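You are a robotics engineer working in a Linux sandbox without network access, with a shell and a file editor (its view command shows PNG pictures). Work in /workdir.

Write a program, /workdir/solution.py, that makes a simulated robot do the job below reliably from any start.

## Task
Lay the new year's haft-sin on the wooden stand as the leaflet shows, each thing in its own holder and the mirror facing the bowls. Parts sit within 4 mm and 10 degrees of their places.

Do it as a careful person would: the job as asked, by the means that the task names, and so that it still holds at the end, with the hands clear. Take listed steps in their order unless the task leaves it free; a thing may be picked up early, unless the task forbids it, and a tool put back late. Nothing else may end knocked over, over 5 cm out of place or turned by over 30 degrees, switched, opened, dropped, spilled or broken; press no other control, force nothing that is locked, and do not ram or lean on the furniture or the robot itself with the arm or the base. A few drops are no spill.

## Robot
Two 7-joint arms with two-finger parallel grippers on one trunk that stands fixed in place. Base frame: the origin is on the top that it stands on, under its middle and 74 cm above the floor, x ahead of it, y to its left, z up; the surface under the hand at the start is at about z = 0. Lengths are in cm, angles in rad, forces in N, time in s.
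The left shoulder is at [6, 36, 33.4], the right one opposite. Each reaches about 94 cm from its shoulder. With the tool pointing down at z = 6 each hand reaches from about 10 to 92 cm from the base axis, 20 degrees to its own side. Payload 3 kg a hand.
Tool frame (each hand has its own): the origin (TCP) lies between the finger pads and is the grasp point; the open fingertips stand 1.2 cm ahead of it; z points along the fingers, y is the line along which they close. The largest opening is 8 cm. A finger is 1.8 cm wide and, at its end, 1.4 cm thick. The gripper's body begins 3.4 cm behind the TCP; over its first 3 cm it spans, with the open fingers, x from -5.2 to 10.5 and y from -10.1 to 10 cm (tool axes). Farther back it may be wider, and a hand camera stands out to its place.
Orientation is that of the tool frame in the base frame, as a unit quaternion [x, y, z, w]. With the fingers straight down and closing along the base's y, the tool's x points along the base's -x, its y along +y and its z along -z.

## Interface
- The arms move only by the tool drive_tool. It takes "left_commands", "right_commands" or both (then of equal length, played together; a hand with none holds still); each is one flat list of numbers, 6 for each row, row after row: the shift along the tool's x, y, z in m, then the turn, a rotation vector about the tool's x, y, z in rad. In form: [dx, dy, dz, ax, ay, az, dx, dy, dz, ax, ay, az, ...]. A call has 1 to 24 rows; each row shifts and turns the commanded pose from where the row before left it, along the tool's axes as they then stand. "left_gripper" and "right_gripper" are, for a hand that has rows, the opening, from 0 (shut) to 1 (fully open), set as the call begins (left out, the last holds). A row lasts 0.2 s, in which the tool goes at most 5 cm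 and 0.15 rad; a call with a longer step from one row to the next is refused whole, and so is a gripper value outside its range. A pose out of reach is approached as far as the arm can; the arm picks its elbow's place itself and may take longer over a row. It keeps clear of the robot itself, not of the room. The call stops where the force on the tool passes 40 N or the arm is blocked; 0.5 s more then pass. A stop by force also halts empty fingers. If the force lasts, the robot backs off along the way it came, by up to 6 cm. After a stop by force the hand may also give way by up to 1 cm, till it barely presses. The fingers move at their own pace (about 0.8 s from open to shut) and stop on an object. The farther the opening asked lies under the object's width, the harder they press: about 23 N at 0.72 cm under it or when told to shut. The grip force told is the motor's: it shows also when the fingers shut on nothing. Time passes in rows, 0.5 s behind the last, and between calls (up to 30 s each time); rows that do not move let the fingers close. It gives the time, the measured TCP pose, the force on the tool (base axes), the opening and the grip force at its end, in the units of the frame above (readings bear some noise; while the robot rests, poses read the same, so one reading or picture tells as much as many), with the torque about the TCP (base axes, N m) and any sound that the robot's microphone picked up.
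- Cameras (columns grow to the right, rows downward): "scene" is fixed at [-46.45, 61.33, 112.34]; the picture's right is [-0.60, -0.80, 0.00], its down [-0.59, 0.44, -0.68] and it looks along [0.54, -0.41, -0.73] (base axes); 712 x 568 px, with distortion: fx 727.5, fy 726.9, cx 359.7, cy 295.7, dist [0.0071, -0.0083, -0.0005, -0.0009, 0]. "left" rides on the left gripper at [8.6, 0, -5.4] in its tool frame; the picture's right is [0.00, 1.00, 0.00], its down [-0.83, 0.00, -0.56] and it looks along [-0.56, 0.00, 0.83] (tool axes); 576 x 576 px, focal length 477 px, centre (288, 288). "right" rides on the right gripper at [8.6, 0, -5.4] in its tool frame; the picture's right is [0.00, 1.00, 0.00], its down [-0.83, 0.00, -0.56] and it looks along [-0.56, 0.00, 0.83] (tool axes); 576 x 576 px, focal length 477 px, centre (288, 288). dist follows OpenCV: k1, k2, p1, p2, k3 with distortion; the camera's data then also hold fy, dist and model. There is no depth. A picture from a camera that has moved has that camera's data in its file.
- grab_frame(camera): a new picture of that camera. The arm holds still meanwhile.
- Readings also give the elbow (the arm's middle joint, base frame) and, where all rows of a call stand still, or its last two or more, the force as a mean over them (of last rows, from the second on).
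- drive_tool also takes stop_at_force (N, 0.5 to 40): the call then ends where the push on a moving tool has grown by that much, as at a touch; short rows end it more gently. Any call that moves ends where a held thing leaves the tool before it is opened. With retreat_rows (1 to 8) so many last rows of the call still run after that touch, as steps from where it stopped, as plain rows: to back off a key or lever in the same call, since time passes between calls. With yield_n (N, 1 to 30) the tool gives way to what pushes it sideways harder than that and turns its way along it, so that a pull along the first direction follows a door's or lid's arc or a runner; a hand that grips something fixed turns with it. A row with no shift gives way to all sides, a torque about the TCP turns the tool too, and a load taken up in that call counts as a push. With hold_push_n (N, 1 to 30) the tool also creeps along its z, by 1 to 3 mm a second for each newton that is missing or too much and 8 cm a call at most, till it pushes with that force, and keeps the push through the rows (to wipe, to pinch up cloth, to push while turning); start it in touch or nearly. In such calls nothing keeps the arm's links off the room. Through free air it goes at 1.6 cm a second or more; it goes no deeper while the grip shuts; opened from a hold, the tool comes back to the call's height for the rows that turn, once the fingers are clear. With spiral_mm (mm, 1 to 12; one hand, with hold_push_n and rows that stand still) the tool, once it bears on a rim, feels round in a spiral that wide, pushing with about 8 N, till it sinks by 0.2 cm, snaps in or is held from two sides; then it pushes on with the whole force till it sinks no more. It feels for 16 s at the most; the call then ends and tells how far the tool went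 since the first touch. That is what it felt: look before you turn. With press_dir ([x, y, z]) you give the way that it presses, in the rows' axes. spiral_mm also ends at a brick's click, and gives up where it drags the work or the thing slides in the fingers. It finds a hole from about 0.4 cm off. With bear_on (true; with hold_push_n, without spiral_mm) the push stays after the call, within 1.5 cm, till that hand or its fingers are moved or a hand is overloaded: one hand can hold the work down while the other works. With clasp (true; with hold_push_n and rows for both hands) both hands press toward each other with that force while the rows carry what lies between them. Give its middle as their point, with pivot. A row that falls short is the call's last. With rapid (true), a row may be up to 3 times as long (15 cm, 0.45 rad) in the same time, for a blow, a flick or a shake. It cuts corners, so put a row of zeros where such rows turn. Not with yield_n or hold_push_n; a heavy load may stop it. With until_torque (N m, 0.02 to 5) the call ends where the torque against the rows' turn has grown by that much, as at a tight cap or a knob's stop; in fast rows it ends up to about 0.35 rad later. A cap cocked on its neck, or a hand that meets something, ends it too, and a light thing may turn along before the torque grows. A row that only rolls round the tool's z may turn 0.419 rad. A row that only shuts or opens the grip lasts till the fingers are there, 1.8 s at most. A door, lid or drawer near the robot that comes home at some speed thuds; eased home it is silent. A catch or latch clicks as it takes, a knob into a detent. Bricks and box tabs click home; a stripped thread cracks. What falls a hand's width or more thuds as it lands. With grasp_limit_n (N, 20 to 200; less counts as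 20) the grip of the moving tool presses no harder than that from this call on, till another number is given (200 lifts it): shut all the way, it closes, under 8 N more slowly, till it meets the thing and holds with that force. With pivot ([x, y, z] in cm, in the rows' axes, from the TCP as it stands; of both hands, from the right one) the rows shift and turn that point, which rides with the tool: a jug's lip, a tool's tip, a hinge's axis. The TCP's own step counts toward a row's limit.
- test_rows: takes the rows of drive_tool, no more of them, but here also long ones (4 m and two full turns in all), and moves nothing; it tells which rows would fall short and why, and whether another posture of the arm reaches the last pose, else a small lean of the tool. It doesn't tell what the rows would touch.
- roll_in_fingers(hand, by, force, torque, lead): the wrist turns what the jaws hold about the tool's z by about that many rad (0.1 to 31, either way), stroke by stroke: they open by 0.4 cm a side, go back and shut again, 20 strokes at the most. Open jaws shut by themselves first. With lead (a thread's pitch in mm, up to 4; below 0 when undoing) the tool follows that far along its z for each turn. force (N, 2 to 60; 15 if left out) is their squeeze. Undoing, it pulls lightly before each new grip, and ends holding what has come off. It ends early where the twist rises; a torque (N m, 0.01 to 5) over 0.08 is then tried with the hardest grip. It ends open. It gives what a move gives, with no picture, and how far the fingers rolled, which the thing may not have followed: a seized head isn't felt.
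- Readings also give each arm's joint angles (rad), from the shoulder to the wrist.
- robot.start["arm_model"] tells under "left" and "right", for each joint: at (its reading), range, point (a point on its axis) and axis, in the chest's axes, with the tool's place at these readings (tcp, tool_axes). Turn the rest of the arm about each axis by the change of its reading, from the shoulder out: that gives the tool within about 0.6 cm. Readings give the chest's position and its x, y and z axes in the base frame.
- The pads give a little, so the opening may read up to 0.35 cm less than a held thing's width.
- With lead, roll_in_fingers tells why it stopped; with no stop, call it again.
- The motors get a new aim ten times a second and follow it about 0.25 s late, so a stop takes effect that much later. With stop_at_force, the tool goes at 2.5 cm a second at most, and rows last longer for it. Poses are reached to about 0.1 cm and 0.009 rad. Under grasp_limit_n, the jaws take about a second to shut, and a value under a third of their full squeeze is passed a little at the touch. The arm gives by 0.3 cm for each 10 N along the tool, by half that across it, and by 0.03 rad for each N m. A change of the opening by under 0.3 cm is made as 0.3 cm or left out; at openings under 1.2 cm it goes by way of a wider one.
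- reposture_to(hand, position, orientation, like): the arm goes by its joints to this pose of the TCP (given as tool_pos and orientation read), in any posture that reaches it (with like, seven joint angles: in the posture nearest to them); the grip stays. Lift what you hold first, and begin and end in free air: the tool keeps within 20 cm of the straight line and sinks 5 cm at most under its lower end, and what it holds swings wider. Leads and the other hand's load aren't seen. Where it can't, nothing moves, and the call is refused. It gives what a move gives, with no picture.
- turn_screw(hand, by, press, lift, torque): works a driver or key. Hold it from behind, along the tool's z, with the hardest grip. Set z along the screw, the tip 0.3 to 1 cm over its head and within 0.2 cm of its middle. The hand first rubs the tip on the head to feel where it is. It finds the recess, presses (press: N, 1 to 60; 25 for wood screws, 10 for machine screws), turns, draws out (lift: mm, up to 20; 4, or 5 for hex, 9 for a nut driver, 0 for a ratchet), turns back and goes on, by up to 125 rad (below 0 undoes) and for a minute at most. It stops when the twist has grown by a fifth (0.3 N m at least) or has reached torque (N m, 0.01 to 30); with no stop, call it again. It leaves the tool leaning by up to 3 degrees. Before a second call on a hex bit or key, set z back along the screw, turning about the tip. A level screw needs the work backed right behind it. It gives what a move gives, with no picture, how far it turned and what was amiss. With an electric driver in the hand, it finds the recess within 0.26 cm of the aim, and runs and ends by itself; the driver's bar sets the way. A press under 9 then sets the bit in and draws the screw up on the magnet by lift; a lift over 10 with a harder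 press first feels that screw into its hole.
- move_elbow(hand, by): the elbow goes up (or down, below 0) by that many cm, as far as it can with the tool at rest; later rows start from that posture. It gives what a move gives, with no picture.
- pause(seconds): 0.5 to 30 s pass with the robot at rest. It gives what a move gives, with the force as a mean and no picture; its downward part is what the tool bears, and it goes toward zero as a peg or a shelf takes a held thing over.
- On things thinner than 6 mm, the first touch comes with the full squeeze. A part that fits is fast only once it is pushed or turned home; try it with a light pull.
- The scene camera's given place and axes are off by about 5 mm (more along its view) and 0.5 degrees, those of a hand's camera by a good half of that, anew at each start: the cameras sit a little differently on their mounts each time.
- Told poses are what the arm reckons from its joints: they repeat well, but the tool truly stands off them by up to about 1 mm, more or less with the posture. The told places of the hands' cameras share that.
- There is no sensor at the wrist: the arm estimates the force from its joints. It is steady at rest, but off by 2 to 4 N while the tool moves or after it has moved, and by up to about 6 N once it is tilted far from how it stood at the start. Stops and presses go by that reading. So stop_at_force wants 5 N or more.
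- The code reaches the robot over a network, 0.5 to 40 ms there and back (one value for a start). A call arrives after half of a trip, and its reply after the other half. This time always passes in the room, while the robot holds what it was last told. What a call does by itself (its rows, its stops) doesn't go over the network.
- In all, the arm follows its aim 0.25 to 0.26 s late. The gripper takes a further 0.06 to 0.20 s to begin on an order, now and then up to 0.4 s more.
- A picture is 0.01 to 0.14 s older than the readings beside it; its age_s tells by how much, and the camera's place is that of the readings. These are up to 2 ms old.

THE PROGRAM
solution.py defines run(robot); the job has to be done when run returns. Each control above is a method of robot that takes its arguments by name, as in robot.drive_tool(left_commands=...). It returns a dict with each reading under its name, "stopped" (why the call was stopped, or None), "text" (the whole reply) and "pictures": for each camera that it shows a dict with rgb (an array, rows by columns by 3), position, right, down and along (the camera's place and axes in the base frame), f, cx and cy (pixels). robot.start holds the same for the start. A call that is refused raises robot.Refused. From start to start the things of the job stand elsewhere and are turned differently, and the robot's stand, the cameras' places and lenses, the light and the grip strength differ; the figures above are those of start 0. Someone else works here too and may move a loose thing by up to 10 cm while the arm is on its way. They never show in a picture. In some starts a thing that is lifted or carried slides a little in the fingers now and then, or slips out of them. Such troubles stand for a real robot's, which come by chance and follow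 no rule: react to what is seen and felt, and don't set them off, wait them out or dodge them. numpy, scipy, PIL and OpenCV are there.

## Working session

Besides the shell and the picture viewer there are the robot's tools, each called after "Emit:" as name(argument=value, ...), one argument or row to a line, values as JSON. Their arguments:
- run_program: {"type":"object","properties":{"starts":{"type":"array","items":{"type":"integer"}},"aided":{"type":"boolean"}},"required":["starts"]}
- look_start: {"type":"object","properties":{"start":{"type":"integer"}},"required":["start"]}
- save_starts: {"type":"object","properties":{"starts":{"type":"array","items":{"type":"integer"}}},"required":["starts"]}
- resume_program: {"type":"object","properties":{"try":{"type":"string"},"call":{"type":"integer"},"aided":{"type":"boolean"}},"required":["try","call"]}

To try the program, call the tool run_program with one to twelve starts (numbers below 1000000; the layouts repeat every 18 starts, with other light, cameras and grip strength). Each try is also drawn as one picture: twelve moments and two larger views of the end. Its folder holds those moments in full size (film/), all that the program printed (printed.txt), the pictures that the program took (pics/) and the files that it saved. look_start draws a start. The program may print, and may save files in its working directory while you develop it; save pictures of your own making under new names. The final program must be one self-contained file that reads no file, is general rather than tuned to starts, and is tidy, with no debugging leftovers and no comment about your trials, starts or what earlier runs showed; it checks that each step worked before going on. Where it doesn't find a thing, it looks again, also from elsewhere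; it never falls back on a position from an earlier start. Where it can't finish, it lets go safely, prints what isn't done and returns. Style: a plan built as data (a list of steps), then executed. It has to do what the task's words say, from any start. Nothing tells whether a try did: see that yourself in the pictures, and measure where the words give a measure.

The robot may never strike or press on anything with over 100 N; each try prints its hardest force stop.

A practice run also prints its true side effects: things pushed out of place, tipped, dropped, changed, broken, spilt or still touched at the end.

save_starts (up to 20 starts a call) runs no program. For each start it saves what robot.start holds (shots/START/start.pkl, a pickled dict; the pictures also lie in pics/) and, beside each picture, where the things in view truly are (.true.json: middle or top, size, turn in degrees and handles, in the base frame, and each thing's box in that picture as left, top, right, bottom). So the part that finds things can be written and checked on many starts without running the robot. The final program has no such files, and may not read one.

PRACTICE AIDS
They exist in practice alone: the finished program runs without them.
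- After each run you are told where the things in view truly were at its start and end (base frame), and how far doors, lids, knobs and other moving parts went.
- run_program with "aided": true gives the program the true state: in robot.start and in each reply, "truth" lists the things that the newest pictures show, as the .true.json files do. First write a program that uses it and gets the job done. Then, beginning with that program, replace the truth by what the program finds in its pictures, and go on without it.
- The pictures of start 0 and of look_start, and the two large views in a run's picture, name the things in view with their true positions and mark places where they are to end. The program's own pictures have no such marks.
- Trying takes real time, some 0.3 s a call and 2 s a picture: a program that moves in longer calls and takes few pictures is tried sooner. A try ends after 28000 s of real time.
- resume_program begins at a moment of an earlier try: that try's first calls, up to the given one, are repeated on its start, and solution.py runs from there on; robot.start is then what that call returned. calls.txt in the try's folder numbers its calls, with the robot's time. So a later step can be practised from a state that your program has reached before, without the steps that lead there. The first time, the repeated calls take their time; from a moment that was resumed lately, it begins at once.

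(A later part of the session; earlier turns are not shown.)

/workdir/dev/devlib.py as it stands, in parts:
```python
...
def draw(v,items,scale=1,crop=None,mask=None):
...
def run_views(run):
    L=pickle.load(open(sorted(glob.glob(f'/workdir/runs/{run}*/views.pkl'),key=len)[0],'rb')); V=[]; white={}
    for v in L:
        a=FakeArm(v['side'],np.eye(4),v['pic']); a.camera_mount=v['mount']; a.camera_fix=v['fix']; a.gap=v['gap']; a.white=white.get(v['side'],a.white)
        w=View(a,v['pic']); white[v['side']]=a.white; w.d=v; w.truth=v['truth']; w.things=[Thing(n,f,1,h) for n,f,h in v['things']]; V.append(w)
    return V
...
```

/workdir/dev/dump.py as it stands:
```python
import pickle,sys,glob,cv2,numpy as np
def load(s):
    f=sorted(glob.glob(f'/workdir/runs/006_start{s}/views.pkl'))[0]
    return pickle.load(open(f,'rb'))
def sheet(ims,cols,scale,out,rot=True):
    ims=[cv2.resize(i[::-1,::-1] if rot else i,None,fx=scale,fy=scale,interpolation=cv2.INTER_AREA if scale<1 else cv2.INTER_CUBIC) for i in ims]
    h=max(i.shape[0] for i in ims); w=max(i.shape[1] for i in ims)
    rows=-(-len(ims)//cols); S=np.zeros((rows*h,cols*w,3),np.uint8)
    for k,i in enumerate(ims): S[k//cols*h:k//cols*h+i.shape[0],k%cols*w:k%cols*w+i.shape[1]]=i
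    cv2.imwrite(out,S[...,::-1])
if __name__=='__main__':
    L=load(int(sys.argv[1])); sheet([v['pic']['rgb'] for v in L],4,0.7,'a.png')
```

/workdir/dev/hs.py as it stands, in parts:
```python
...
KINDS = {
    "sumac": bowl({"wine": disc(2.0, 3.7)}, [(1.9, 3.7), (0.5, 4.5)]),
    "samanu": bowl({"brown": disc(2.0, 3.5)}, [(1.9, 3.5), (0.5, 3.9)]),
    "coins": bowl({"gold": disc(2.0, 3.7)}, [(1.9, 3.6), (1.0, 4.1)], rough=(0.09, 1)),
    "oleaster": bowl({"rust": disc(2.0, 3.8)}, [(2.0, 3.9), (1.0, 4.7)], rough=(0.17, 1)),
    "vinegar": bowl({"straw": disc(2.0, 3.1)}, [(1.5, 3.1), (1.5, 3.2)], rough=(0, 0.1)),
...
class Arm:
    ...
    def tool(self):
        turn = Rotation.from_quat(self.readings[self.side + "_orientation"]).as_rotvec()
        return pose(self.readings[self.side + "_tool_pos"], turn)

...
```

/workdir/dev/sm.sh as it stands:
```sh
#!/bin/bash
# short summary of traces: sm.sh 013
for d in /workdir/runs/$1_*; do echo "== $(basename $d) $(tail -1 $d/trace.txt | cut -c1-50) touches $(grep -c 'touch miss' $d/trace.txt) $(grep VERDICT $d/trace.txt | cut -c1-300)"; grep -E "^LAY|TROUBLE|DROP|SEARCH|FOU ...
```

Emit:
run_program(
  starts=[0,1,2,5,6,7,8,9],
  aided=true,
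)

```text
start 0: the program ran to its end; ended at 793 s after 469 calls; force stops 0; side effects: none; picture: runs/022_start0/film.png
truly, at the start (base frame, cm): sumac bowl middle [16.3, -22.8, 2.3], turned -127.0 degrees; samanu bowl middle [30.3, 47.8, 2.0], turned -42.0 degrees; coin bowl middle [23.1, -37.1, 2.0], turned 31.0 degrees; oleaster bowl middle [53.4, 34.6, 2.4], turned -94.0 degrees; vinegar bowl middle [12.2, 6.7, 1.8], turned 22.0 degrees; garlic bowl middle [28.0, -18.9, 2.9], turned -2.0 degrees; wheatgrass bowl middle [56.0, 17.1, 4.4], turned 66.0 degrees; small apple middle [17.6, 51.6, 2.6], turned 153.0 degrees; brass mirror middle [43.4, 42.4, 9.1], turned -100.0 degrees; red taper candle middle [41.6, 49.4, 6.3], turned -100.0 degrees; blue wooden egg middle [40.5, -33.9, 2.7], turned 58.0 degrees; red taper candle middle [39.3, 36.6, 6.3], turned -100.0 degrees; yellow wooden egg middle [30.4, -29.0, 2.7], turned 10.0 degrees; leaflet middle [61.2, -17.0, 13.3], turned -81.0 degrees; candle holder middle [41.6, 42.7, 1.4], turned -100.0 degrees; egg rest middle [43.0, -21.5, 1.0], turned -90.0 degrees
truly, at the end (base frame, cm): sumac bowl middle [16.3, -22.8, 2.3], turned -127.0 degrees; samanu bowl middle [30.3, 47.8, 2.0], turned -42.0 degrees; coin bowl middle [23.1, -37.1, 2.0], turned 31.0 degrees; oleaster bowl middle [53.4, 34.6, 2.4], turned -94.0 degrees; vinegar bowl middle [12.2, 6.7, 1.8], turned 22.0 degrees; garlic bowl middle [14.1, -3.9, 2.7], turned 93.0 degrees; wheatgrass bowl middle [34.2, 9.9, 6.2], turned -152.0 degrees; small apple middle [34.6, 1.5, 4.4], turned -34.0 degrees; brass mirror middle [41.2, 10.1, 10.1], turned -91.0 degrees; red taper candle middle [40.8, -1.5, 7.3], turned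 -164.0 degrees; blue wooden egg middle [40.5, -33.9, 2.7], turned 58.0 degrees; red taper candle middle [40.8, 21.5, 7.3], turned -124.0 degrees; yellow wooden egg middle [30.4, -29.0, 2.7], turned 10.0 degrees
Stopped: the garlic is not under the hand.
Not done: step 5, the garlic into the back left ring.
Not done: step 6, the yellow egg into the right cup.
Not done: step 6, the blue egg into the left cup.
Not done: step 7, the samanu into the second front ring.
Not done: step 7, the sumac into the first front ring.
Not done: step 8, the vinegar into the fifth front ring.
Not done: step 8, the oleaster into the fourth front ring.
Not done: step 8, the coins into the third front ring.

start 1: the program ran to its end; ended at 1020 s after 555 calls; force stops 0; side effects: none; picture: runs/022_start1/film.png
truly, at the start (base frame, cm): sumac bowl middle [35.7, -37.8, 2.3], turned 8.0 degrees; samanu bowl middle [12.0, 12.5, 2.0], turned 138.0 degrees; coin bowl middle [15.0, -50.7, 2.0], turned 41.0 degrees; oleaster bowl middle [54.3, -5.5, 2.4], turned 155.0 degrees; vinegar bowl middle [45.7, -57.4, 1.8], turned 76.0 degrees; garlic bowl middle [21.4, -38.4, 2.9], turned -179.0 degrees; wheatgrass bowl middle [15.4, 2.8, 4.4], turned 23.0 degrees; small apple middle [25.4, 40.1, 2.6], turned -170.0 degrees; brass mirror middle [42.6, 23.8, 9.1], turned -65.0 degrees; red taper candle middle [37.2, 28.5, 6.3], turned -65.0 degrees; blue wooden egg middle [48.7, -16.5, 2.7], turned 69.0 degrees; red taper candle middle [42.6, 16.7, 6.3], turned -65.0 degrees; yellow wooden egg middle [44.8, -44.6, 3.3], turned -97.0 degrees; egg rest middle [45.3, -40.8, 1.0], turned -97.0 degrees; leaflet middle [65.7, -44.6, 13.3], turned -91.0 degrees; candle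 holder middle [40.9, 23.1, 1.4], turned -65.0 degrees
truly, at the end (base frame, cm): sumac bowl middle [27.4, 6.0, 4.1], turned -140.0 degrees; samanu bowl middle [26.8, -1.9, 3.8], turned -98.0 degrees; coin bowl middle [26.4, -9.9, 3.8], turned 151.0 degrees; oleaster bowl middle [26.7, -17.9, 4.2], turned 18.0 degrees; vinegar bowl middle [27.4, -25.9, 3.6], turned -72.0 degrees; garlic bowl middle [34.5, -1.6, 4.7], turned -40.0 degrees; wheatgrass bowl middle [34.2, -9.9, 6.2], turned 131.0 degrees; small apple middle [34.5, -18.9, 4.4], turned -173.0 degrees; blue wooden egg middle [34.9, 6.5, 4.5], turned 121.0 degrees

start 2: the program ran to its end; ended at 955 s after 523 calls; force stops 0; side effects: none; picture: runs/022_start2/film.png
truly, at the start (base frame, cm): sumac bowl middle [10.4, -13.2, 2.3], turned 91.0 degrees; samanu bowl middle [50.0, 27.9, 2.0], turned -50.0 degrees; coin bowl middle [44.0, -37.0, 2.0], turned 57.0 degrees; oleaster bowl middle [22.8, 40.2, 2.4], turned -146.0 degrees; vinegar bowl middle [31.2, -36.3, 1.8], turned 39.0 degrees; garlic bowl middle [6.5, -22.9, 2.9], turned 175.0 degrees; wheatgrass bowl middle [52.4, 9.4, 4.4], turned -26.0 degrees; small apple middle [25.3, 54.8, 2.6], turned 14.0 degrees; brass mirror middle [46.1, 44.8, 9.1], turned -89.0 degrees; red taper candle middle [42.9, 51.2, 6.3], turned -89.0 degrees; blue wooden egg middle [28.2, -17.2, 2.7], turned -30.0 degrees; red taper candle middle [43.2, 38.2, 6.3], turned -89.0 degrees; yellow wooden egg middle [33.0, -25.2, 2.7], turned 92.0 degrees; leaflet middle [65.3, -25.4, 13.3], turned -86.0 degrees; candle holder middle [44.3, 44.7, 1.4], turned -89.0 degrees; egg rest middle [43.0, -21.5, 1.0], turned -90.0 degrees
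truly, at the end (base frame, cm): sumac bowl middle [27.6, 26.0, 4.1], turned 71.0 degrees; samanu bowl middle [26.9, 18.0, 3.8], turned -33.0 degrees; coin bowl middle [26.3, 9.9, 3.8], turned 142.0 degrees; oleaster bowl middle [26.8, 2.1, 4.2], turned 22.0 degrees; vinegar bowl middle [27.4, -6.1, 3.6], turned 74.0 degrees; garlic bowl middle [34.5, 18.5, 4.7], turned -140.0 degrees; wheatgrass bowl middle [34.2, 10.0, 6.2], turned 114.0 degrees; small apple middle [34.5, 1.5, 4.4], turned -147.0 degrees; brass mirror middle [41.2, 10.0, 10.1], turned -90.0 degrees; red taper candle middle [40.7, -1.5, 7.3], turned 172.0 degrees; blue wooden egg middle [35.0, 26.4, 4.5], turned 39.0 degrees; red taper candle middle [40.8, 21.5, 7.3], turned -112.0 degrees; yellow wooden egg middle [35.0, -6.3, 4.6], turned 95.0 degrees

start 5: the program ran to its end; ended at 862 s after 475 calls; force stops 0; side effects: none; picture: runs/022_start5/film.png
truly, at the start (base frame, cm): sumac bowl middle [10.1, -8.9, 2.3], turned -145.0 degrees; samanu bowl middle [36.7, 24.8, 2.0], turned 44.0 degrees; coin bowl middle [30.5, -45.8, 2.0], turned 70.0 degrees; oleaster bowl middle [13.5, 19.2, 2.4], turned 95.0 degrees; vinegar bowl middle [8.7, -20.7, 1.8], turned -32.0 degrees; wheatgrass bowl middle [25.6, 38.7, 4.4], turned -18.0 degrees; small apple middle [35.1, 38.7, 2.6], turned -112.0 degrees; brass mirror middle [51.6, 27.9, 9.1], turned -123.0 degrees; red taper candle middle [52.6, 35.0, 6.3], turned -123.0 degrees; blue wooden egg middle [48.7, -52.7, 2.7], turned -124.0 degrees; red taper candle middle [45.6, 24.0, 6.3], turned -123.0 degrees; yellow wooden egg middle [52.6, -10.7, 2.7], turned -152.0 degrees; wooden stand middle [33.2, -5.0, 2.1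], turned -90.0 degrees; candle holder middle [50.1, 28.8, 1.4], turned -123.0 degrees
truly, at the end (base frame, cm): sumac bowl middle [27.6, 11.1, 4.1], turned 79.0 degrees; samanu bowl middle [26.8, 3.0, 3.8], turned 28.0 degrees; coin bowl middle [26.5, -4.9, 3.8], turned -38.0 degrees; oleaster bowl middle [26.7, -13.1, 4.2], turned 155.0 degrees; vinegar bowl middle [27.6, -21.1, 3.6], turned 68.0 degrees; garlic bowl middle [34.6, 3.4, 4.7], turned -64.0 degrees; wheatgrass bowl middle [34.2, -5.0, 6.2], turned 27.0 degrees; small apple middle [34.7, -13.4, 4.4], turned 100.0 degrees; brass mirror middle [41.2, -5.0, 10.1], turned -90.0 degrees; red taper candle middle [40.8, -16.5, 7.3], turned 177.0 degrees; blue wooden egg middle [35.0, 11.5, 4.5], turned -48.0 degrees; red taper candle middle [40.8, 6.5, 7.3], turned -146.0 degrees; yellow wooden egg middle [35.0, -21.4, 4.5], turned 152.0 degrees

start 6: the program ran to its end; ended at 875 s after 487 calls; force stops 0; side effects: none; picture: runs/022_start6/film.png
truly, at the start (base frame, cm): sumac bowl middle [23.5, -18.1, 2.3], turned 86.0 degrees; coin bowl middle [35.0, -38.4, 2.0], turned -109.0 degrees; oleaster bowl middle [26.9, 38.0, 2.4], turned -167.0 degrees; vinegar bowl middle [32.0, -16.4, 1.8], turned -103.0 degrees; garlic bowl middle [12.8, -12.2, 2.9], turned -100.0 degrees; small apple middle [53.4, 27.4, 2.6], turned -4.0 degrees; brass mirror middle [41.1, 41.7, 9.1], turned -80.0 degrees; red taper candle middle [37.0, 47.6, 6.3], turned -80.0 degrees; blue wooden egg middle [11.0, 1.1, 2.7], turned 117.0 degrees; red taper candle middle [39.3, 34.8, 6.3], turned -80.0 degrees; yellow wooden egg middle [21.6, -33.8, 2.7], turned 114.0 degrees; leaflet middle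 [62.5, -15.0, 13.3], turned -81.0 degrees; candle holder middle [39.3, 41.4, 1.4], turned -80.0 degrees; egg rest middle [43.0, -21.5, 1.0], turned -90.0 degrees; wooden stand middle [33.2, 10.0, 2.1], turned -90.0 degrees
truly, at the end (base frame, cm): sumac bowl middle [27.6, 26.0, 4.1], turned 26.0 degrees; samanu bowl middle [26.9, 18.0, 3.8], turned -124.0 degrees; coin bowl middle [26.3, 9.9, 3.8], turned -70.0 degrees; oleaster bowl middle [26.9, 1.9, 4.2], turned 42.0 degrees; vinegar bowl middle [27.6, -6.0, 3.6], turned -107.0 degrees; garlic bowl middle [34.5, 18.5, 4.7], turned -40.0 degrees; wheatgrass bowl middle [34.3, 10.0, 6.2], turned 16.0 degrees; small apple middle [34.2, 1.3, 4.4], turned -7.0 degrees; brass mirror middle [41.3, 9.9, 10.1], turned -90.0 degrees; red taper candle middle [40.8, -1.5, 7.3], turned -140.0 degrees; blue wooden egg middle [35.0, 26.5, 4.5], turned -180.0 degrees; red taper candle middle [40.8, 21.5, 7.3], turned -85.0 degrees; yellow wooden egg middle [35.0, -6.5, 4.5], turned 42.0 degrees

start 7: the program ran to its end; ended at 457 s after 198 calls; force stops 0; side effects: none; picture: runs/022_start7/film.png
truly, at the start (base frame, cm): sumac bowl middle [30.3, -22.2, 2.3], turned 42.0 degrees; coin bowl middle [22.6, -35.3, 2.0], turned -67.0 degrees; oleaster bowl middle [63.9, 37.3, 2.4], turned -26.0 degrees; vinegar bowl middle [15.1, 2.4, 1.8], turned -96.0 degrees; garlic bowl middle [34.6, -32.1, 2.9], turned -91.0 degrees; wheatgrass bowl middle [26.8, 38.9, 4.4], turned 168.0 degrees; small apple middle [18.3, 45.8, 2.6], turned -68.0 degrees; brass mirror middle [44.9, 35.9, 9.1], turned -88.0 degrees; red taper candle middle [41.6, 42.3, 6.3], turned -88.0 degrees; red taper candle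 middle [42.2, 29.3, 6.3], turned -88.0 degrees; yellow wooden egg middle [48.1, -18.9, 2.7], turned -83.0 degrees; leaflet middle [64.1, -20.7, 13.3], turned -94.0 degrees; candle holder middle [43.1, 35.8, 1.4], turned -88.0 degrees; wooden stand middle [33.2, 5.0, 2.1], turned -90.0 degrees; egg rest middle [43.0, -26.5, 1.0], turned -90.0 degrees
truly, at the end (base frame, cm): sumac bowl middle [30.3, -22.2, 2.3], turned 42.0 degrees; coin bowl middle [22.6, -35.3, 2.0], turned -67.0 degrees; oleaster bowl middle [63.9, 37.3, 2.4], turned -26.0 degrees; vinegar bowl middle [15.1, 2.4, 1.8], turned -96.0 degrees; garlic bowl middle [34.6, -32.1, 2.9], turned -91.0 degrees; wheatgrass bowl middle [26.8, 38.9, 4.4], turned 168.0 degrees; small apple middle [18.3, 45.8, 2.6], turned -68.0 degrees; brass mirror middle [41.2, 5.0, 10.1], turned -90.0 degrees; red taper candle middle [41.6, 42.3, 6.3], turned -88.0 degrees; red taper candle middle [36.3, 18.6, 2.7], turned 116.0 degrees; yellow wooden egg middle [48.1, -18.9, 2.7], turned -83.0 degrees
Stopped: no arm can bring the candle to its place.
Not done: step 3, the candle into the left socket.
Not done: step 3, the candle into the right socket.
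Not done: step 4, the wheatgrass into the back middle ring.
Not done: step 5, the apple into the back right ring.
Not done: step 5, the garlic into the back left ring.
Not done: step 6, the yellow egg into the right cup.
Not done: step 6, the blue egg into the left cup.
Not done: step 7, the samanu into the second front ring.
Not done: step 7, the sumac into the first front ring.
Not done: step 8, the vinegar into the fifth front ring.
Not done: step 8, the oleaster into the fourth front ring.
Not done: step 8, the coins into the third front ring.

start 8: the program ran to its end; ended at 2582 s after 1525 calls; force stops 0; side effects: none; picture: runs/022_start8/film.png
truly, at the start (base frame, cm): sumac bowl middle [15.5, -67.3, 2.3], turned 118.0 degrees; samanu bowl middle [24.1, 25.6, 2.0], turned -133.0 degrees; coin bowl middle [30.7, -69.8, 2.0], turned -56.0 degrees; oleaster bowl middle [15.1, 11.9, 2.4], turned -169.0 degrees; vinegar bowl middle [50.1, -37.2, 1.8], turned 76.0 degrees; garlic bowl middle [21.5, -52.1, 2.9], turned 41.0 degrees; wheatgrass bowl middle [65.5, -6.4, 4.4], turned 50.0 degrees; small apple middle [33.4, 14.6, 2.6], turned 105.0 degrees; brass mirror middle [44.1, 14.0, 9.1], turned -87.0 degrees; red taper candle middle [40.7, 20.3, 6.3], turned -87.0 degrees; blue wooden egg middle [34.3, -45.6, 2.7], turned 36.0 degrees; red taper candle middle [41.4, 7.3, 6.3], turned -87.0 degrees; yellow wooden egg middle [50.9, -47.3, 2.7], turned -96.0 degrees; egg rest middle [43.0, -51.5, 1.0], turned -90.0 degrees; leaflet middle [65.6, -45.1, 13.3], turned -88.0 degrees; candle holder middle [42.3, 13.9, 1.4], turned -87.0 degrees
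truly, at the end (base frame, cm): sumac bowl middle [15.5, -67.3, 2.3], turned 118.0 degrees; samanu bowl middle [24.1, 25.6, 2.0], turned -133.0 degrees; coin bowl middle [30.7, -69.8, 2.0], turned -56.0 degrees; oleaster bowl middle [15.1, 11.9, 2.4], turned -169.0 degrees; vinegar bowl middle [50.1, -37.2, 1.8], turned 76.0 degrees; wheatgrass bowl middle [37.5, -24.9, 4.6], turned 37.0 degrees; small apple middle [33.4, 14.6, 2.6], turned 105.0 degrees; brass mirror middle [41.2, -20.0, 10.1], turned -89.0 degrees; red taper candle middle [40.8, -31.5, 7.3], turned -147.0 degrees; red taper candle middle [40.8, -8.5, 7.3], turned -107.0 degrees; yellow wooden egg middle [50.9, -47.3, 2.7], turned -96.0 degrees
Stopped: the wheatgrass was not found.
Not done: step 4, the wheatgrass into the back middle ring.
Not done: step 5, the apple into the back right ring.
Not done: step 5, the garlic into the back left ring.
Not done: step 6, the yellow egg into the right cup.
Not done: step 6, the blue egg into the left cup.
Not done: step 7, the samanu into the second front ring.
Not done: step 7, the sumac into the first front ring.
Not done: step 8, the vinegar into the fifth front ring.
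Not done: step 8, the oleaster into the fourth front ring.
Not done: step 8, the coins into the third front ring.

start 9: the program did not end by itself; ended at 100 s after 76 calls; force stops 0; side effects: none; picture: runs/022_start9/film.png
truly, at the start (base frame, cm): sumac bowl middle [16.7, -9.6, 2.3], turned 170.0 degrees; samanu bowl middle [28.7, 41.4, 2.0], turned -35.0 degrees; coin bowl middle [32.5, -18.0, 2.0], turned -67.0 degrees; oleaster bowl middle [12.7, 16.0, 2.4], turned -20.0 degrees; vinegar bowl middle [14.5, 6.1, 1.8], turned 105.0 degrees; garlic bowl middle [50.8, 1.2, 2.9], turned 166.0 degrees; wheatgrass bowl middle [22.0, 59.3, 4.4], turned -140.0 degrees; small apple middle [37.7, 46.2, 2.6], turned 165.0 degrees; brass mirror middle [57.5, 42.4, 9.1], turned -77.0 degrees; red taper candle middle [53.1, 48.0, 6.3], turned -77.0 degrees; blue wooden egg middle [49.7, 20.5, 2.7], turned -8.0 degrees; red taper candle middle [56.0, 35.4, 6.3], turned -77.0 degrees; yellow wooden egg middle [2.7, -21.7, 2.7], turned -156.0 degrees; wooden stand middle [33.2, 10.0, 2.1], turned -90.0 degrees; candle holder middle [55.7, 42.0, 1.4], turned -77.0 degrees; egg rest middle [43.0, -21.5, 1.0], turned -90.0 degrees
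truly, at the end (base frame, cm): sumac bowl middle [16.7, -9.6, 2.3], turned 170.0 degrees; samanu bowl middle [28.7, 41.4, 2.0], turned -35.0 degrees; coin bowl middle [32.5, -18.0, 2.0], turned -67.0 degrees; oleaster bowl middle [12.7, 16.0, 2.4], turned -20.0 degrees; vinegar bowl middle [14.5, 6.1, 1.8], turned 105.0 degrees; garlic bowl middle [50.8, 1.2, 2.9], turned 166.0 degrees; brass mirror middle [57.5, 42.4, 9.1], turned -77.0 degrees; red taper candle middle [53.1, 48.0, 6.3], turned -77.0 degrees; blue wooden egg middle [49.7, 20.5, 2.7], turned -8.0 degrees; yellow wooden egg middle [2.7, -21.7, 2.7], turned -156.0 degrees; wooden stand middle [33.2, 10.0, 2.1], turned -90.0 degrees
```

```bash
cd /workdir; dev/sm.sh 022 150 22
```

```text
== 022_start0 END t 792.9 cpu 84 views 85 touches 6 VERDICT BAD [33.2, 10.0, 2.1] garlic [-20.4 -22.4  -3.9] tilt 60 yellow egg [ -4.6 -22.5  -1.8] tilt 0 blue egg [  5.5 -60.4  -1.8] tilt 0 samanu [ 3.5 29.8 -1.8] tilt 0 sumac [-11.2 -48.8  -1.8] tilt 0 vinegar [-15.3  12.7  -1.8] tilt 0 oleaster [26.6 32.6 -1.8] tilt 0 coins [ -3.3 -47.1  -1.8] til
LAY candle right socket t 187.6 call 135
   DROP at [41.6, 49.37, 14.84]
  TROUBLE the left hand did not arrive: stopped in row 5 (left hand): the held thing left the tool; the commanded pose is now the measured one t 207.3
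LAY candle right socket t 223.3 call 160
  SEARCH ('candle',) [41.59 49.37  2.  ]
  FOUND [41.64 49.44  6.15] tilt 1 err [ 0.14  0.04 -0.22] truetilt 0
LAY garlic back left ring t 419.7 call 269
   DROP at [31.31, 0.35, 16.81]
  TROUBLE the left hand did not arrive: stopped in row 12 (left hand): the held thing left the tool; the commanded pose is now the measured one t 448.
LAY garlic back left ring t 462.8 call 296
  SEARCH ('garlic',) [31.32  0.35  2.  ]
  TROUBLE the left arm refused a move: it found no way there; nothing moved t 497.6 call 323
  TROUBLE the left arm refused a move: it found no way there; nothing moved t 500.7 call 325
  TROUBLE the left arm refused a move: it found no way there; nothing moved t 502.0 call 327
  TROUBLE the left arm refused a move: it found no way there; nothing moved t 504.7 call 329
  TROUBLE the left arm refused a move: it found no way there; nothing moved t 505.8 call 331
   NO TRAVEL left [-0.2  -0.5   0.08  2.    0.08  1.62  1.67] [-0.2  -1.28  1.17  1.95  1.15  1.81  1.67]
  FOUND [14.37 -4.11  2.72] tilt 3 err [ 0.27 -0.21  1.97] truetilt 60
  TROUBLE the garlic is not under the hand t 543.8 call 346
LAY garlic back left ring t 566.1 call 357
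  TROUBLE the garlic is not under the hand t 589.8 call 367
LAY garlic back left ring t 610.7 call 378
== 022_start1 END t 1020.4 cpu 110 views 89 touches 16 VERDICT ok [33.2, -10.0, 2.1] apple [ 0.  -0.4  0. ] tilt 0 yellow egg [-0.1  0.2  0. ] tilt 0
LAY apple back right ring t 309.6 call 197
   test_rows: left hand would fall short: row 17, 18 (row 17: the arm would meet the other arm; short by 1.0 cm and 0.0 rad; another posture of the ar
  MAKE WAY
LAY coins third front ring t 787.0 call 441
  MAKE WAY
LAY coins third front ring t 852.8 call 467
  TROUBLE the coins is not under the hand t 877.7 call 481
LAY inspect t 951.7 call 524
  sits False off [-0.01 -0.42  0.  ]
== 022_start2 END t 955.1 cpu 90 views 84 touches 15 VERDICT ok [33.2, 10.0, 2.1]
LAY garlic back left ring t 406.9 call 238
  MAKE WAY
   test_rows: left hand would fall short: row 2, 3, 4, 5 (row 2: the arm would meet the robot's body; short by 0.5 cm and 0.0 rad; another posture of 
== 022_start5 END t 862.0 cpu 81 views 77 touches 15 VERDICT ok [33.2, -5.0, 2.1] apple [0.2 0.1 0. ] tilt 0
LAY wheatgrass back middle ring t 248.9 call 158
   test_rows: left hand would fall short: row 18 (row 18: the arm would meet the other arm; short by 12.1 cm and 0.0 rad; another posture of the arm r
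== 022_start6 END t 875.4 cpu 86 views 80 touches 15 VERDICT ok [33.2, 10.0, 2.1] apple [-0.3 -0.2  0. ] tilt 0
LAY oleaster fourth front ring t 670.5 call 388
   test_rows: left hand would fall short: row 7 (row 7: the arm would meet the robot's body; short by 1.0 cm and 0.052 rad; another posture of the arm
LAY inspect t 805.8 call 457
  sits False off [-0.28 -0.25  0.  ]
== 022_start7 END t 457.1 cpu 514 views 41 touches 2 VERDICT BAD [33.2, 5.0, 2.1] candleL [-4.5  2.1 -0.2] tilt 90 candleR unseen wheatgrass [-7.4 33.9 -1.8] tilt 0 apple [-16.2  49.3  -1.8] tilt 0 garlic [  0.1 -45.6  -1.8] tilt 0 yellow egg [13.1 -7.4 -1.8] tilt 0 blue egg [-27.6 -40.6  -1.8] tilt 0 samanu [-21.4   3.1  -1.8] tilt 0 sumac [  2.8 -43
LAY candle left socket t 150.5 call 104
  TROUBLE the candle is no longer in the fingers t 191.1 call 127
LAY candle left socket t 218.9 call 141
  SEARCH ('candle',) [40.78 16.48  2.  ]
  FOUND [36.27 18.53  2.8 ] tilt 90 err [-0.03 -0.07  0.29] truetilt 90
  MAKE WAY
  TROUBLE no arm can bring the candle to its place t 252.7 call 160
LAY candle left socket t 292.0 call 167
  MAKE WAY
  TROUBLE no arm can bring the candle to its place t 292.0 call 167
LAY candle left socket t 330.9 call 174
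  MAKE WAY
  TROUBLE no arm can bring the candle to its place t 330.9 call 174
LAY candle left socket t 370.1 call 181
  MAKE WAY
  TROUBLE no arm can bring the candle to its place t 370.1 call 181
LAY candle left socket t 408.9 call 188
  MAKE WAY
  TROUBLE no arm can bring the candle to its place t 408.9 call 188
== 022_start8 END t 2581.7 cpu 107 views 315 touches 5 VERDICT BAD [33.2, -20.0, 2.1] wheatgrass [ 3.3 -4.9 -0.3] tilt 93 apple [-1.1 43.1 -1.8] tilt 0 garlic [-13.  -40.6  -1.8] tilt 0 yellow egg [ 15.9 -10.8  -1.8] tilt 0 blue egg [ -0.7 -42.1  -1.8] tilt 0 samanu [-2.7 37.6 -1.8] tilt 0 sumac [-12.  -63.3  -1.8] tilt 0 vinegar [22.6 -1.2 -1.8] tilt 0
LAY wheatgrass back middle ring t 246.8 call 163
  sits False off [ 0.51 -0.19  0.  ]
  sits False off [ 0.59 -0.96 -0.38]
LAY wheatgrass back middle ring t 354.9 call 218
  SEARCH ('wheatgrass',) [ 34.22 -20.05   2.  ]
  TROUBLE the wheatgrass was not found t 793.9 call 475
LAY wheatgrass back middle ring t 810.5 call 484
  SEARCH ('wheatgrass',) [ 34.22 -20.05   2.  ]
  TROUBLE the wheatgrass was not found t 1236.2 call 732
LAY wheatgrass back middle ring t 1251.7 call 741
  SEARCH ('wheatgrass',) [ 34.22 -20.05   2.  ]
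  TROUBLE the wheatgrass was not found t 1671.4 call 988
LAY wheatgrass back middle ring t 1687.5 call 997
  SEARCH ('wheatgrass',) [ 34.22 -20.05   2.  ]
  TROUBLE the wheatgrass was not found t 2126.0 call 1255
LAY wheatgrass back middle ring t 2142.2 call 1264
  SEARCH ('wheatgrass',) [ 34.22 -20.05   2.  ]
  TROUBLE the wheatgrass was not found t 2555.9 call 1512
== 022_start9  touches 0 
```

```bash
cd /workdir && cat runs/022_start9/trace.txt | cut -c1-250; tail -3 runs/022_start9/calls.txt; cat runs/022_start9/printed.txt; ls runs/022_start9; echo; sed -n '/LAY wheatgrass/,/SEARCH/p' runs/022_start8/trace.txt | head -20 | cut -c1-190; echo; sed -n '/LAY candle/,/MAKE/p' runs/022_start7/trace.txt | head -20 | cut -c1-190;  sed -n '120,130p' runs/022_start7/calls.txt
```

```text
74 98.7 s reposture_to
75 99.7 s pause
76 99.7 s grab_frame
calls.txt
film
film.png
pics
printed.txt
solution.py
trace.txt

LAY wheatgrass back middle ring t 246.8 call 163
  route ('left', array([ 65.26,  -6.26,  16.59, 160.  , -58.  ]), array([ 33.9 , -19.78,  16.59, 140.  , -58.  ]), np.float64(5.2))
   v[31] pick wheatgrass q1.00 a0.82 change [-0.08 -0.01  0.    0.    0.    0.  ] tilt 0.0 err [ 0.01 -0.02  0.  ] truetilt 0
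  held [-2.74  0.    2.22] gap 5.48
   v32 stand a0.89 [-0.02  0.09 -0.01]
   v[32] sight_in_hand wheatgrass q0.00 a0.00 change [-0.  0.  0.  0.  0. -0.] tilt 0.0 err [ 0.05 -0.09  0.47] truetilt 4
   touch miss [ 0.18 -0.14  0.75] gap 5.48 True
  watch True [ 45.21 -13.54  33.1 ]
   v33 stand a0.91 [-0.02  0.06 -0.01]
   v34 stand a0.87 [-0.02 -0.01 -0.03]
   v[33, 34] sight_in_hand wheatgrass q0.02 a0.30 change [ 0.24  0.01  0.03 -0.06  0.26 -0.  ] tilt 0.3 err [-0.16  0.05  0.67] truetilt 6
   v[33, 34] sight_in_hand wheatgrass q0.02 a0.25 change [ 0.23  0.01  0.01 -0.12  1.16 -0.  ] tilt 1.3 err [-0.17  0.05  0.67] truetilt 6
   touch miss [ 0.06 -0.03  0.72] gap 5.48 True
   v[35] sits wheatgrass q0.00 a0.19 change [ 0.51 -0.19  0.    0.43  0.24  0.  ] tilt 0.5 err [-2.77  4.67  0.3 ] truetilt 93
  sits False off [ 0.51 -0.19  0.  ]
   v[36, 37, 38] sits wheatgrass q0.00 a0.18 change [ 0.08 -0.77 -0.38  2.47  0.92 -0.  ] tilt 3.1 err [-2.69  3.89 -0.08] truetilt 93
  sits False off [ 0.59 -0.96 -0.38]
LAY wheatgrass back middle ring t 354.9 call 218
  SEARCH ('wheatgrass',) [ 34.22 -20.05   2.  ]
LAY wheatgrass back middle ring t 810.5 call 484

LAY candle left socket t 150.5 call 104
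  route ('right', array([42.13, 29.13, 14.  , 60.  ,  0.  ]), array([40.78, 16.48, 14.  , 56.  ,  0.  ]), np.float64(2.5))
   v[22] pick candle q1.00 a0.73 change [-0.03 -0.07  0.    0.12 -0.03 -0.  ] tilt 1.1 err [-0.05 -0.2   0.  ] truetilt 0
  held [ 0.13 -0.    8.04] gap 1.74
   v23 stand a0.90 [-0.03  0.01 -0.  ]
   v[23] sight_in_hand candle q0.60 a0.42 change [ 0.01 -0.    0.02 -0.16 -1.44 -0.  ] tilt 1.5 err [-0.56 -1.08  2.87] truetilt 16
   touch miss [0.04 0.09 2.7 ] gap 1.08 True
  TROUBLE the candle is no longer in the fingers t 191.1 call 127
   v24 stand a0.88 [ 0.01 -0.    0.  ]
   v24 stand a0.88 [-0.   -0.01  0.  ]
LAY candle left socket t 218.9 call 141
  SEARCH ('candle',) [40.78 16.48  2.  ]
   v[26, 27] find_anyhow candle q0.48 a0.35 change [-1.   -0.38  0.2  -1.26 10.07  0.84] tilt 10.2 err [5.12 2.18 0.48] truetilt 90
   v[26, 27] find_anyhow candle q0.41 a0.31 change [ 0.02  0.02 -0.01 -0.15  0.54  0.66] tilt 10.7 err [5.14 2.2  0.48] truetilt 90
   v[26, 27] find_anyhow candle q0.84 a0.59 change [ 1.45  0.04  0.12 -5.79  0.01 -3.62] tilt 89.8 err [0.44 0.16 0.31] truetilt 90
   v[26, 27] find_anyhow candle q0.84 a0.59 change [ 0.06  0.   -0.01  1.06  0.37 -0.12] tilt 90.2 err [0.49 0.18 0.31] truetilt 90
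   v[26, 27] find_anyhow candle q1.00 a0.92 change [-0.97 -0.07  0.15 -3.46  0.38 -3.65] tilt 90.3 err [ 0.01 -0.06  0.34] truetilt 90
   v[26, 27] find_anyhow candle q1.00 a0.92 change [-0.   -0.01 -0.01  0.46  0.18  0.1 ] tilt 90.4 err [ 0.01 -0.05  0.32] truetilt 90
   v[26, 27] find_anyhow candle q0.78 a0.54 change [ 0.64 -0.16  0.17  2.65 -3.84 -3.47] tilt 86.2 err [1.56 0.72 0.02] truetilt 90
   v[26, 27] find_anyhow candle q0.87 a0.61 change [ 0.17  0.    0.02 -0.    0.4  -0.03] tilt 86.6 err [1.41 0.64 0.07] truetilt 90
120 180.3 s drive_tool
121 181.8 s drive_tool
122 184.7 s drive_tool
123 185.8 s drive_tool
124 187.0 s pause
125 187.2 s grab_frame
126 188.8 s drive_tool
127 191.1 s drive_tool
128 192.8 s pause
129 195.1 s reposture_to
130 197.0 s drive_tool
```

```bash
cd /workdir/dev; export OMP_NUM_THREADS=1 OPENBLAS_NUM_THREADS=1; python -c "
from devlib import *
V=run_views('022_start7')
for i in (22,23,24): print(i,V[i].d['gap'],V[i].tool[:3,3],[(t['centre'],t['tilt'],t['foot_top_z']) for t in V[i].truth if 'taper' in t['name']])
A=[draw(V[23],[(f[3],KINDS[f[1]]) for f in V[23].d['fits'] if f[1]=='candle']),V[26].rgb.astype('u1')]
W=run_views('022_start8')
for i in (31,32,33,34,35): print(i,W[i].d['gap'],W[i].tool[:3,3],[(t['centre'],t['tilt'],t['foot_top_z']) for t in W[i].truth if 'wheat' in t['name']])
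A+=[draw(W[i],[(f[3],KINDS[f[1]]) for f in W[i].d['fits'] if f[1]=='wheatgrass'][:1]) for i in (32,34)]+[W[35].rgb.astype('u1'),W[36].rgb.astype('u1')]
sheet(A,3,.8,'a.png')
"
```

```text
bash: 30937 Killed                     python -c "
from devlib import *
V=run_views('022_start7')
for i in (22,23,24): print(i,V[i].d['gap'],V[i].tool[:3,3],[(t['centre'],t['tilt'],t['foot_top_z']) for t in V[i].truth if 'taper' in t['name']])
A=[draw(V[23],[(f[3],KINDS[f[1]]) for f in V[23].d['fits'] if f[1]=='candle']),V[26].rgb.astype('u1')]
W=run_views('022_start8')
for i in (31,32,33,34,35): print(i,W[i].d['gap'],W[i].tool[:3,3],[(t['centre'],t['tilt'],t['foot_top_z']) for t in W[i].truth if 'wheat' in t['name']])
A+=[draw(W[i],[(f[3],KINDS[f[1]]) for f in W[i].d['fits'] if f[1]=='wheatgrass'][:1]) for i in (32,34)]+[W[35].rgb.astype('u1'),W[36].rgb.astype('u1')]
sheet(A,3,.8,'a.png')
"
```

View /workdir/dev/a.png

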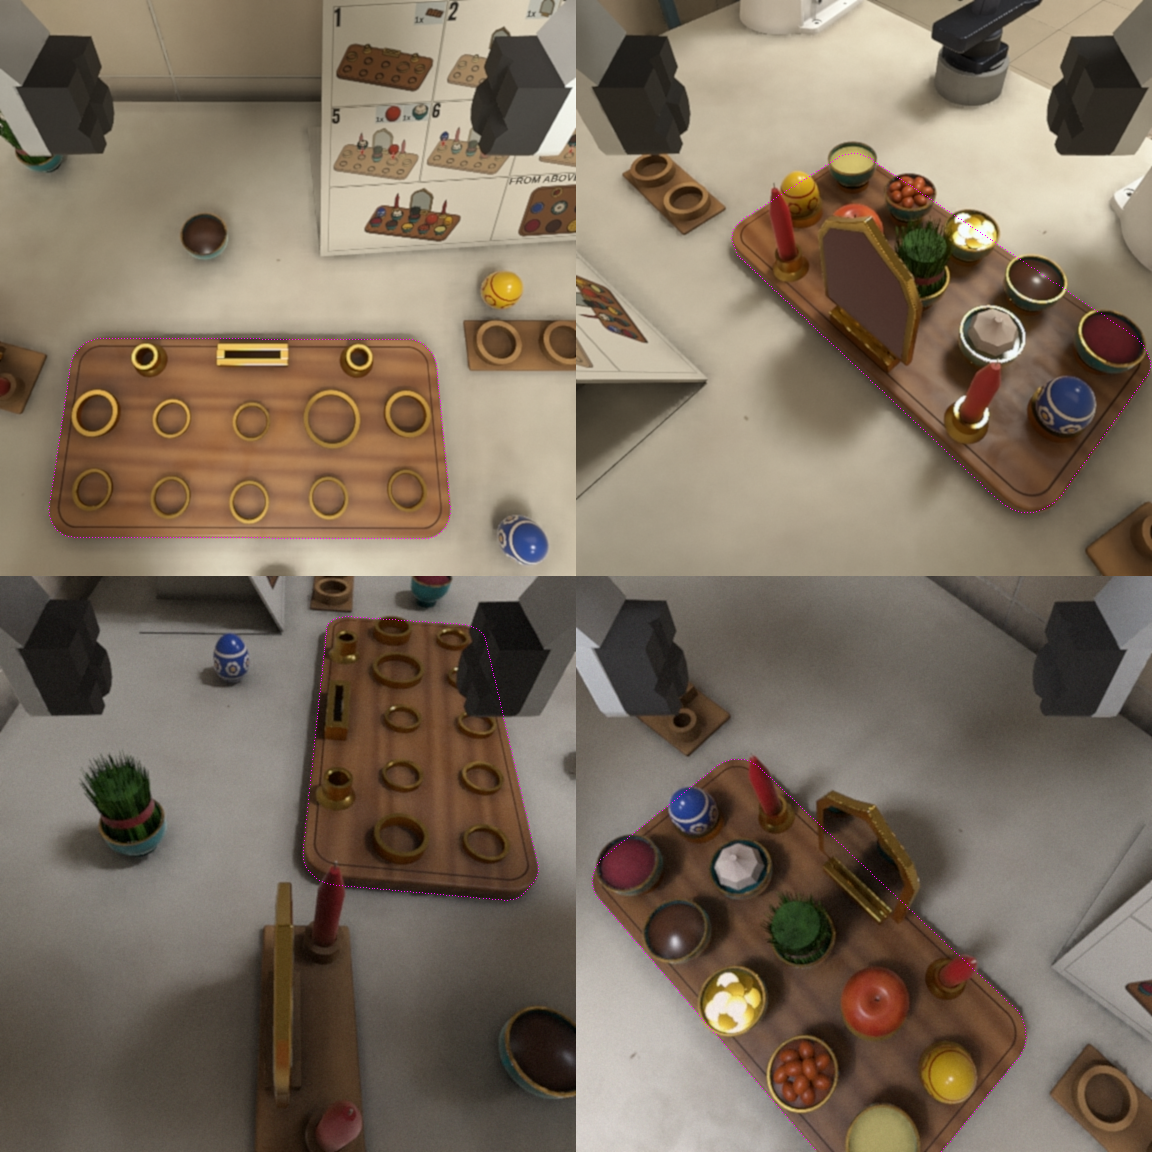

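```bash
cd /workdir/dev; free -m; cat /sys/fs/cgroup/memory.max /sys/fs/cgroup/memory.peak 2>/dev/null; cat /sys/fs/cgroup/memory.events 2>/dev/null; ls -la --time-style=full-iso ../runs/022_start*/trace.txt ../runs/022_start9/*.txt | cut -c30-120; du -sh ../runs; df -h /workdir /tmp | cat; ps aux --sort=-rss | head -5 | cut -c1-200
```

```text
               total        used        free      shared  buff/cache   available
Mem:            3984         259        3812          13          72        3725
Swap:              0           0           0
3 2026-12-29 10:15:12.973500164 +0000 ../runs/022_start0/trace.txt
2 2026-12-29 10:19:56.429512120 +0000 ../runs/022_start1/trace.txt
1 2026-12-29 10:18:05.313507433 +0000 ../runs/022_start2/trace.txt
4 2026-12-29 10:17:05.345504904 +0000 ../runs/022_start5/trace.txt
2 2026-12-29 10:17:38.233506291 +0000 ../runs/022_start6/trace.txt
3 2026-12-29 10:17:47.949506701 +0000 ../runs/022_start7/trace.txt
2 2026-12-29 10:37:46.449557252 +0000 ../runs/022_start8/trace.txt
7 1970-01-01 00:00:00.000000000 +0000 ../runs/022_start9/calls.txt
0 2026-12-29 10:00:04.034487094 +0000 ../runs/022_start9/printed.txt
0 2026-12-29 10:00:04.477461845 +0000 ../runs/022_start9/trace.txt
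0 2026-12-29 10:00:04.477461845 +0000 ../runs/022_start9/trace.txt
2.9G	../runs
Filesystem      Size  Used Avail Use% Mounted on
/dev/vda        252G  4.4G   77G   6% /
/dev/vda        252G  4.4G   77G   6% /
USER       PID %CPU %MEM    VSZ   RSS TTY      STAT START   TIME COMMAND
root         1  0.4  0.3  65800 13880 ?        S<Ll 04:58   1:25 /process_api --firecracker-init --addr 0.0.0.0:2024 --max-ws-buffer-size 32768 --block-local-connections --log-vsock-port 5002 --contro
agent    30968  0.0  0.1   7112  4228 ?        R    10:49   0:00 ps aux --sort=-rss
agent      434  0.0  0.0   5996  3476 ?        Ss   04:58   0:00 bash /dev/fd/3
```

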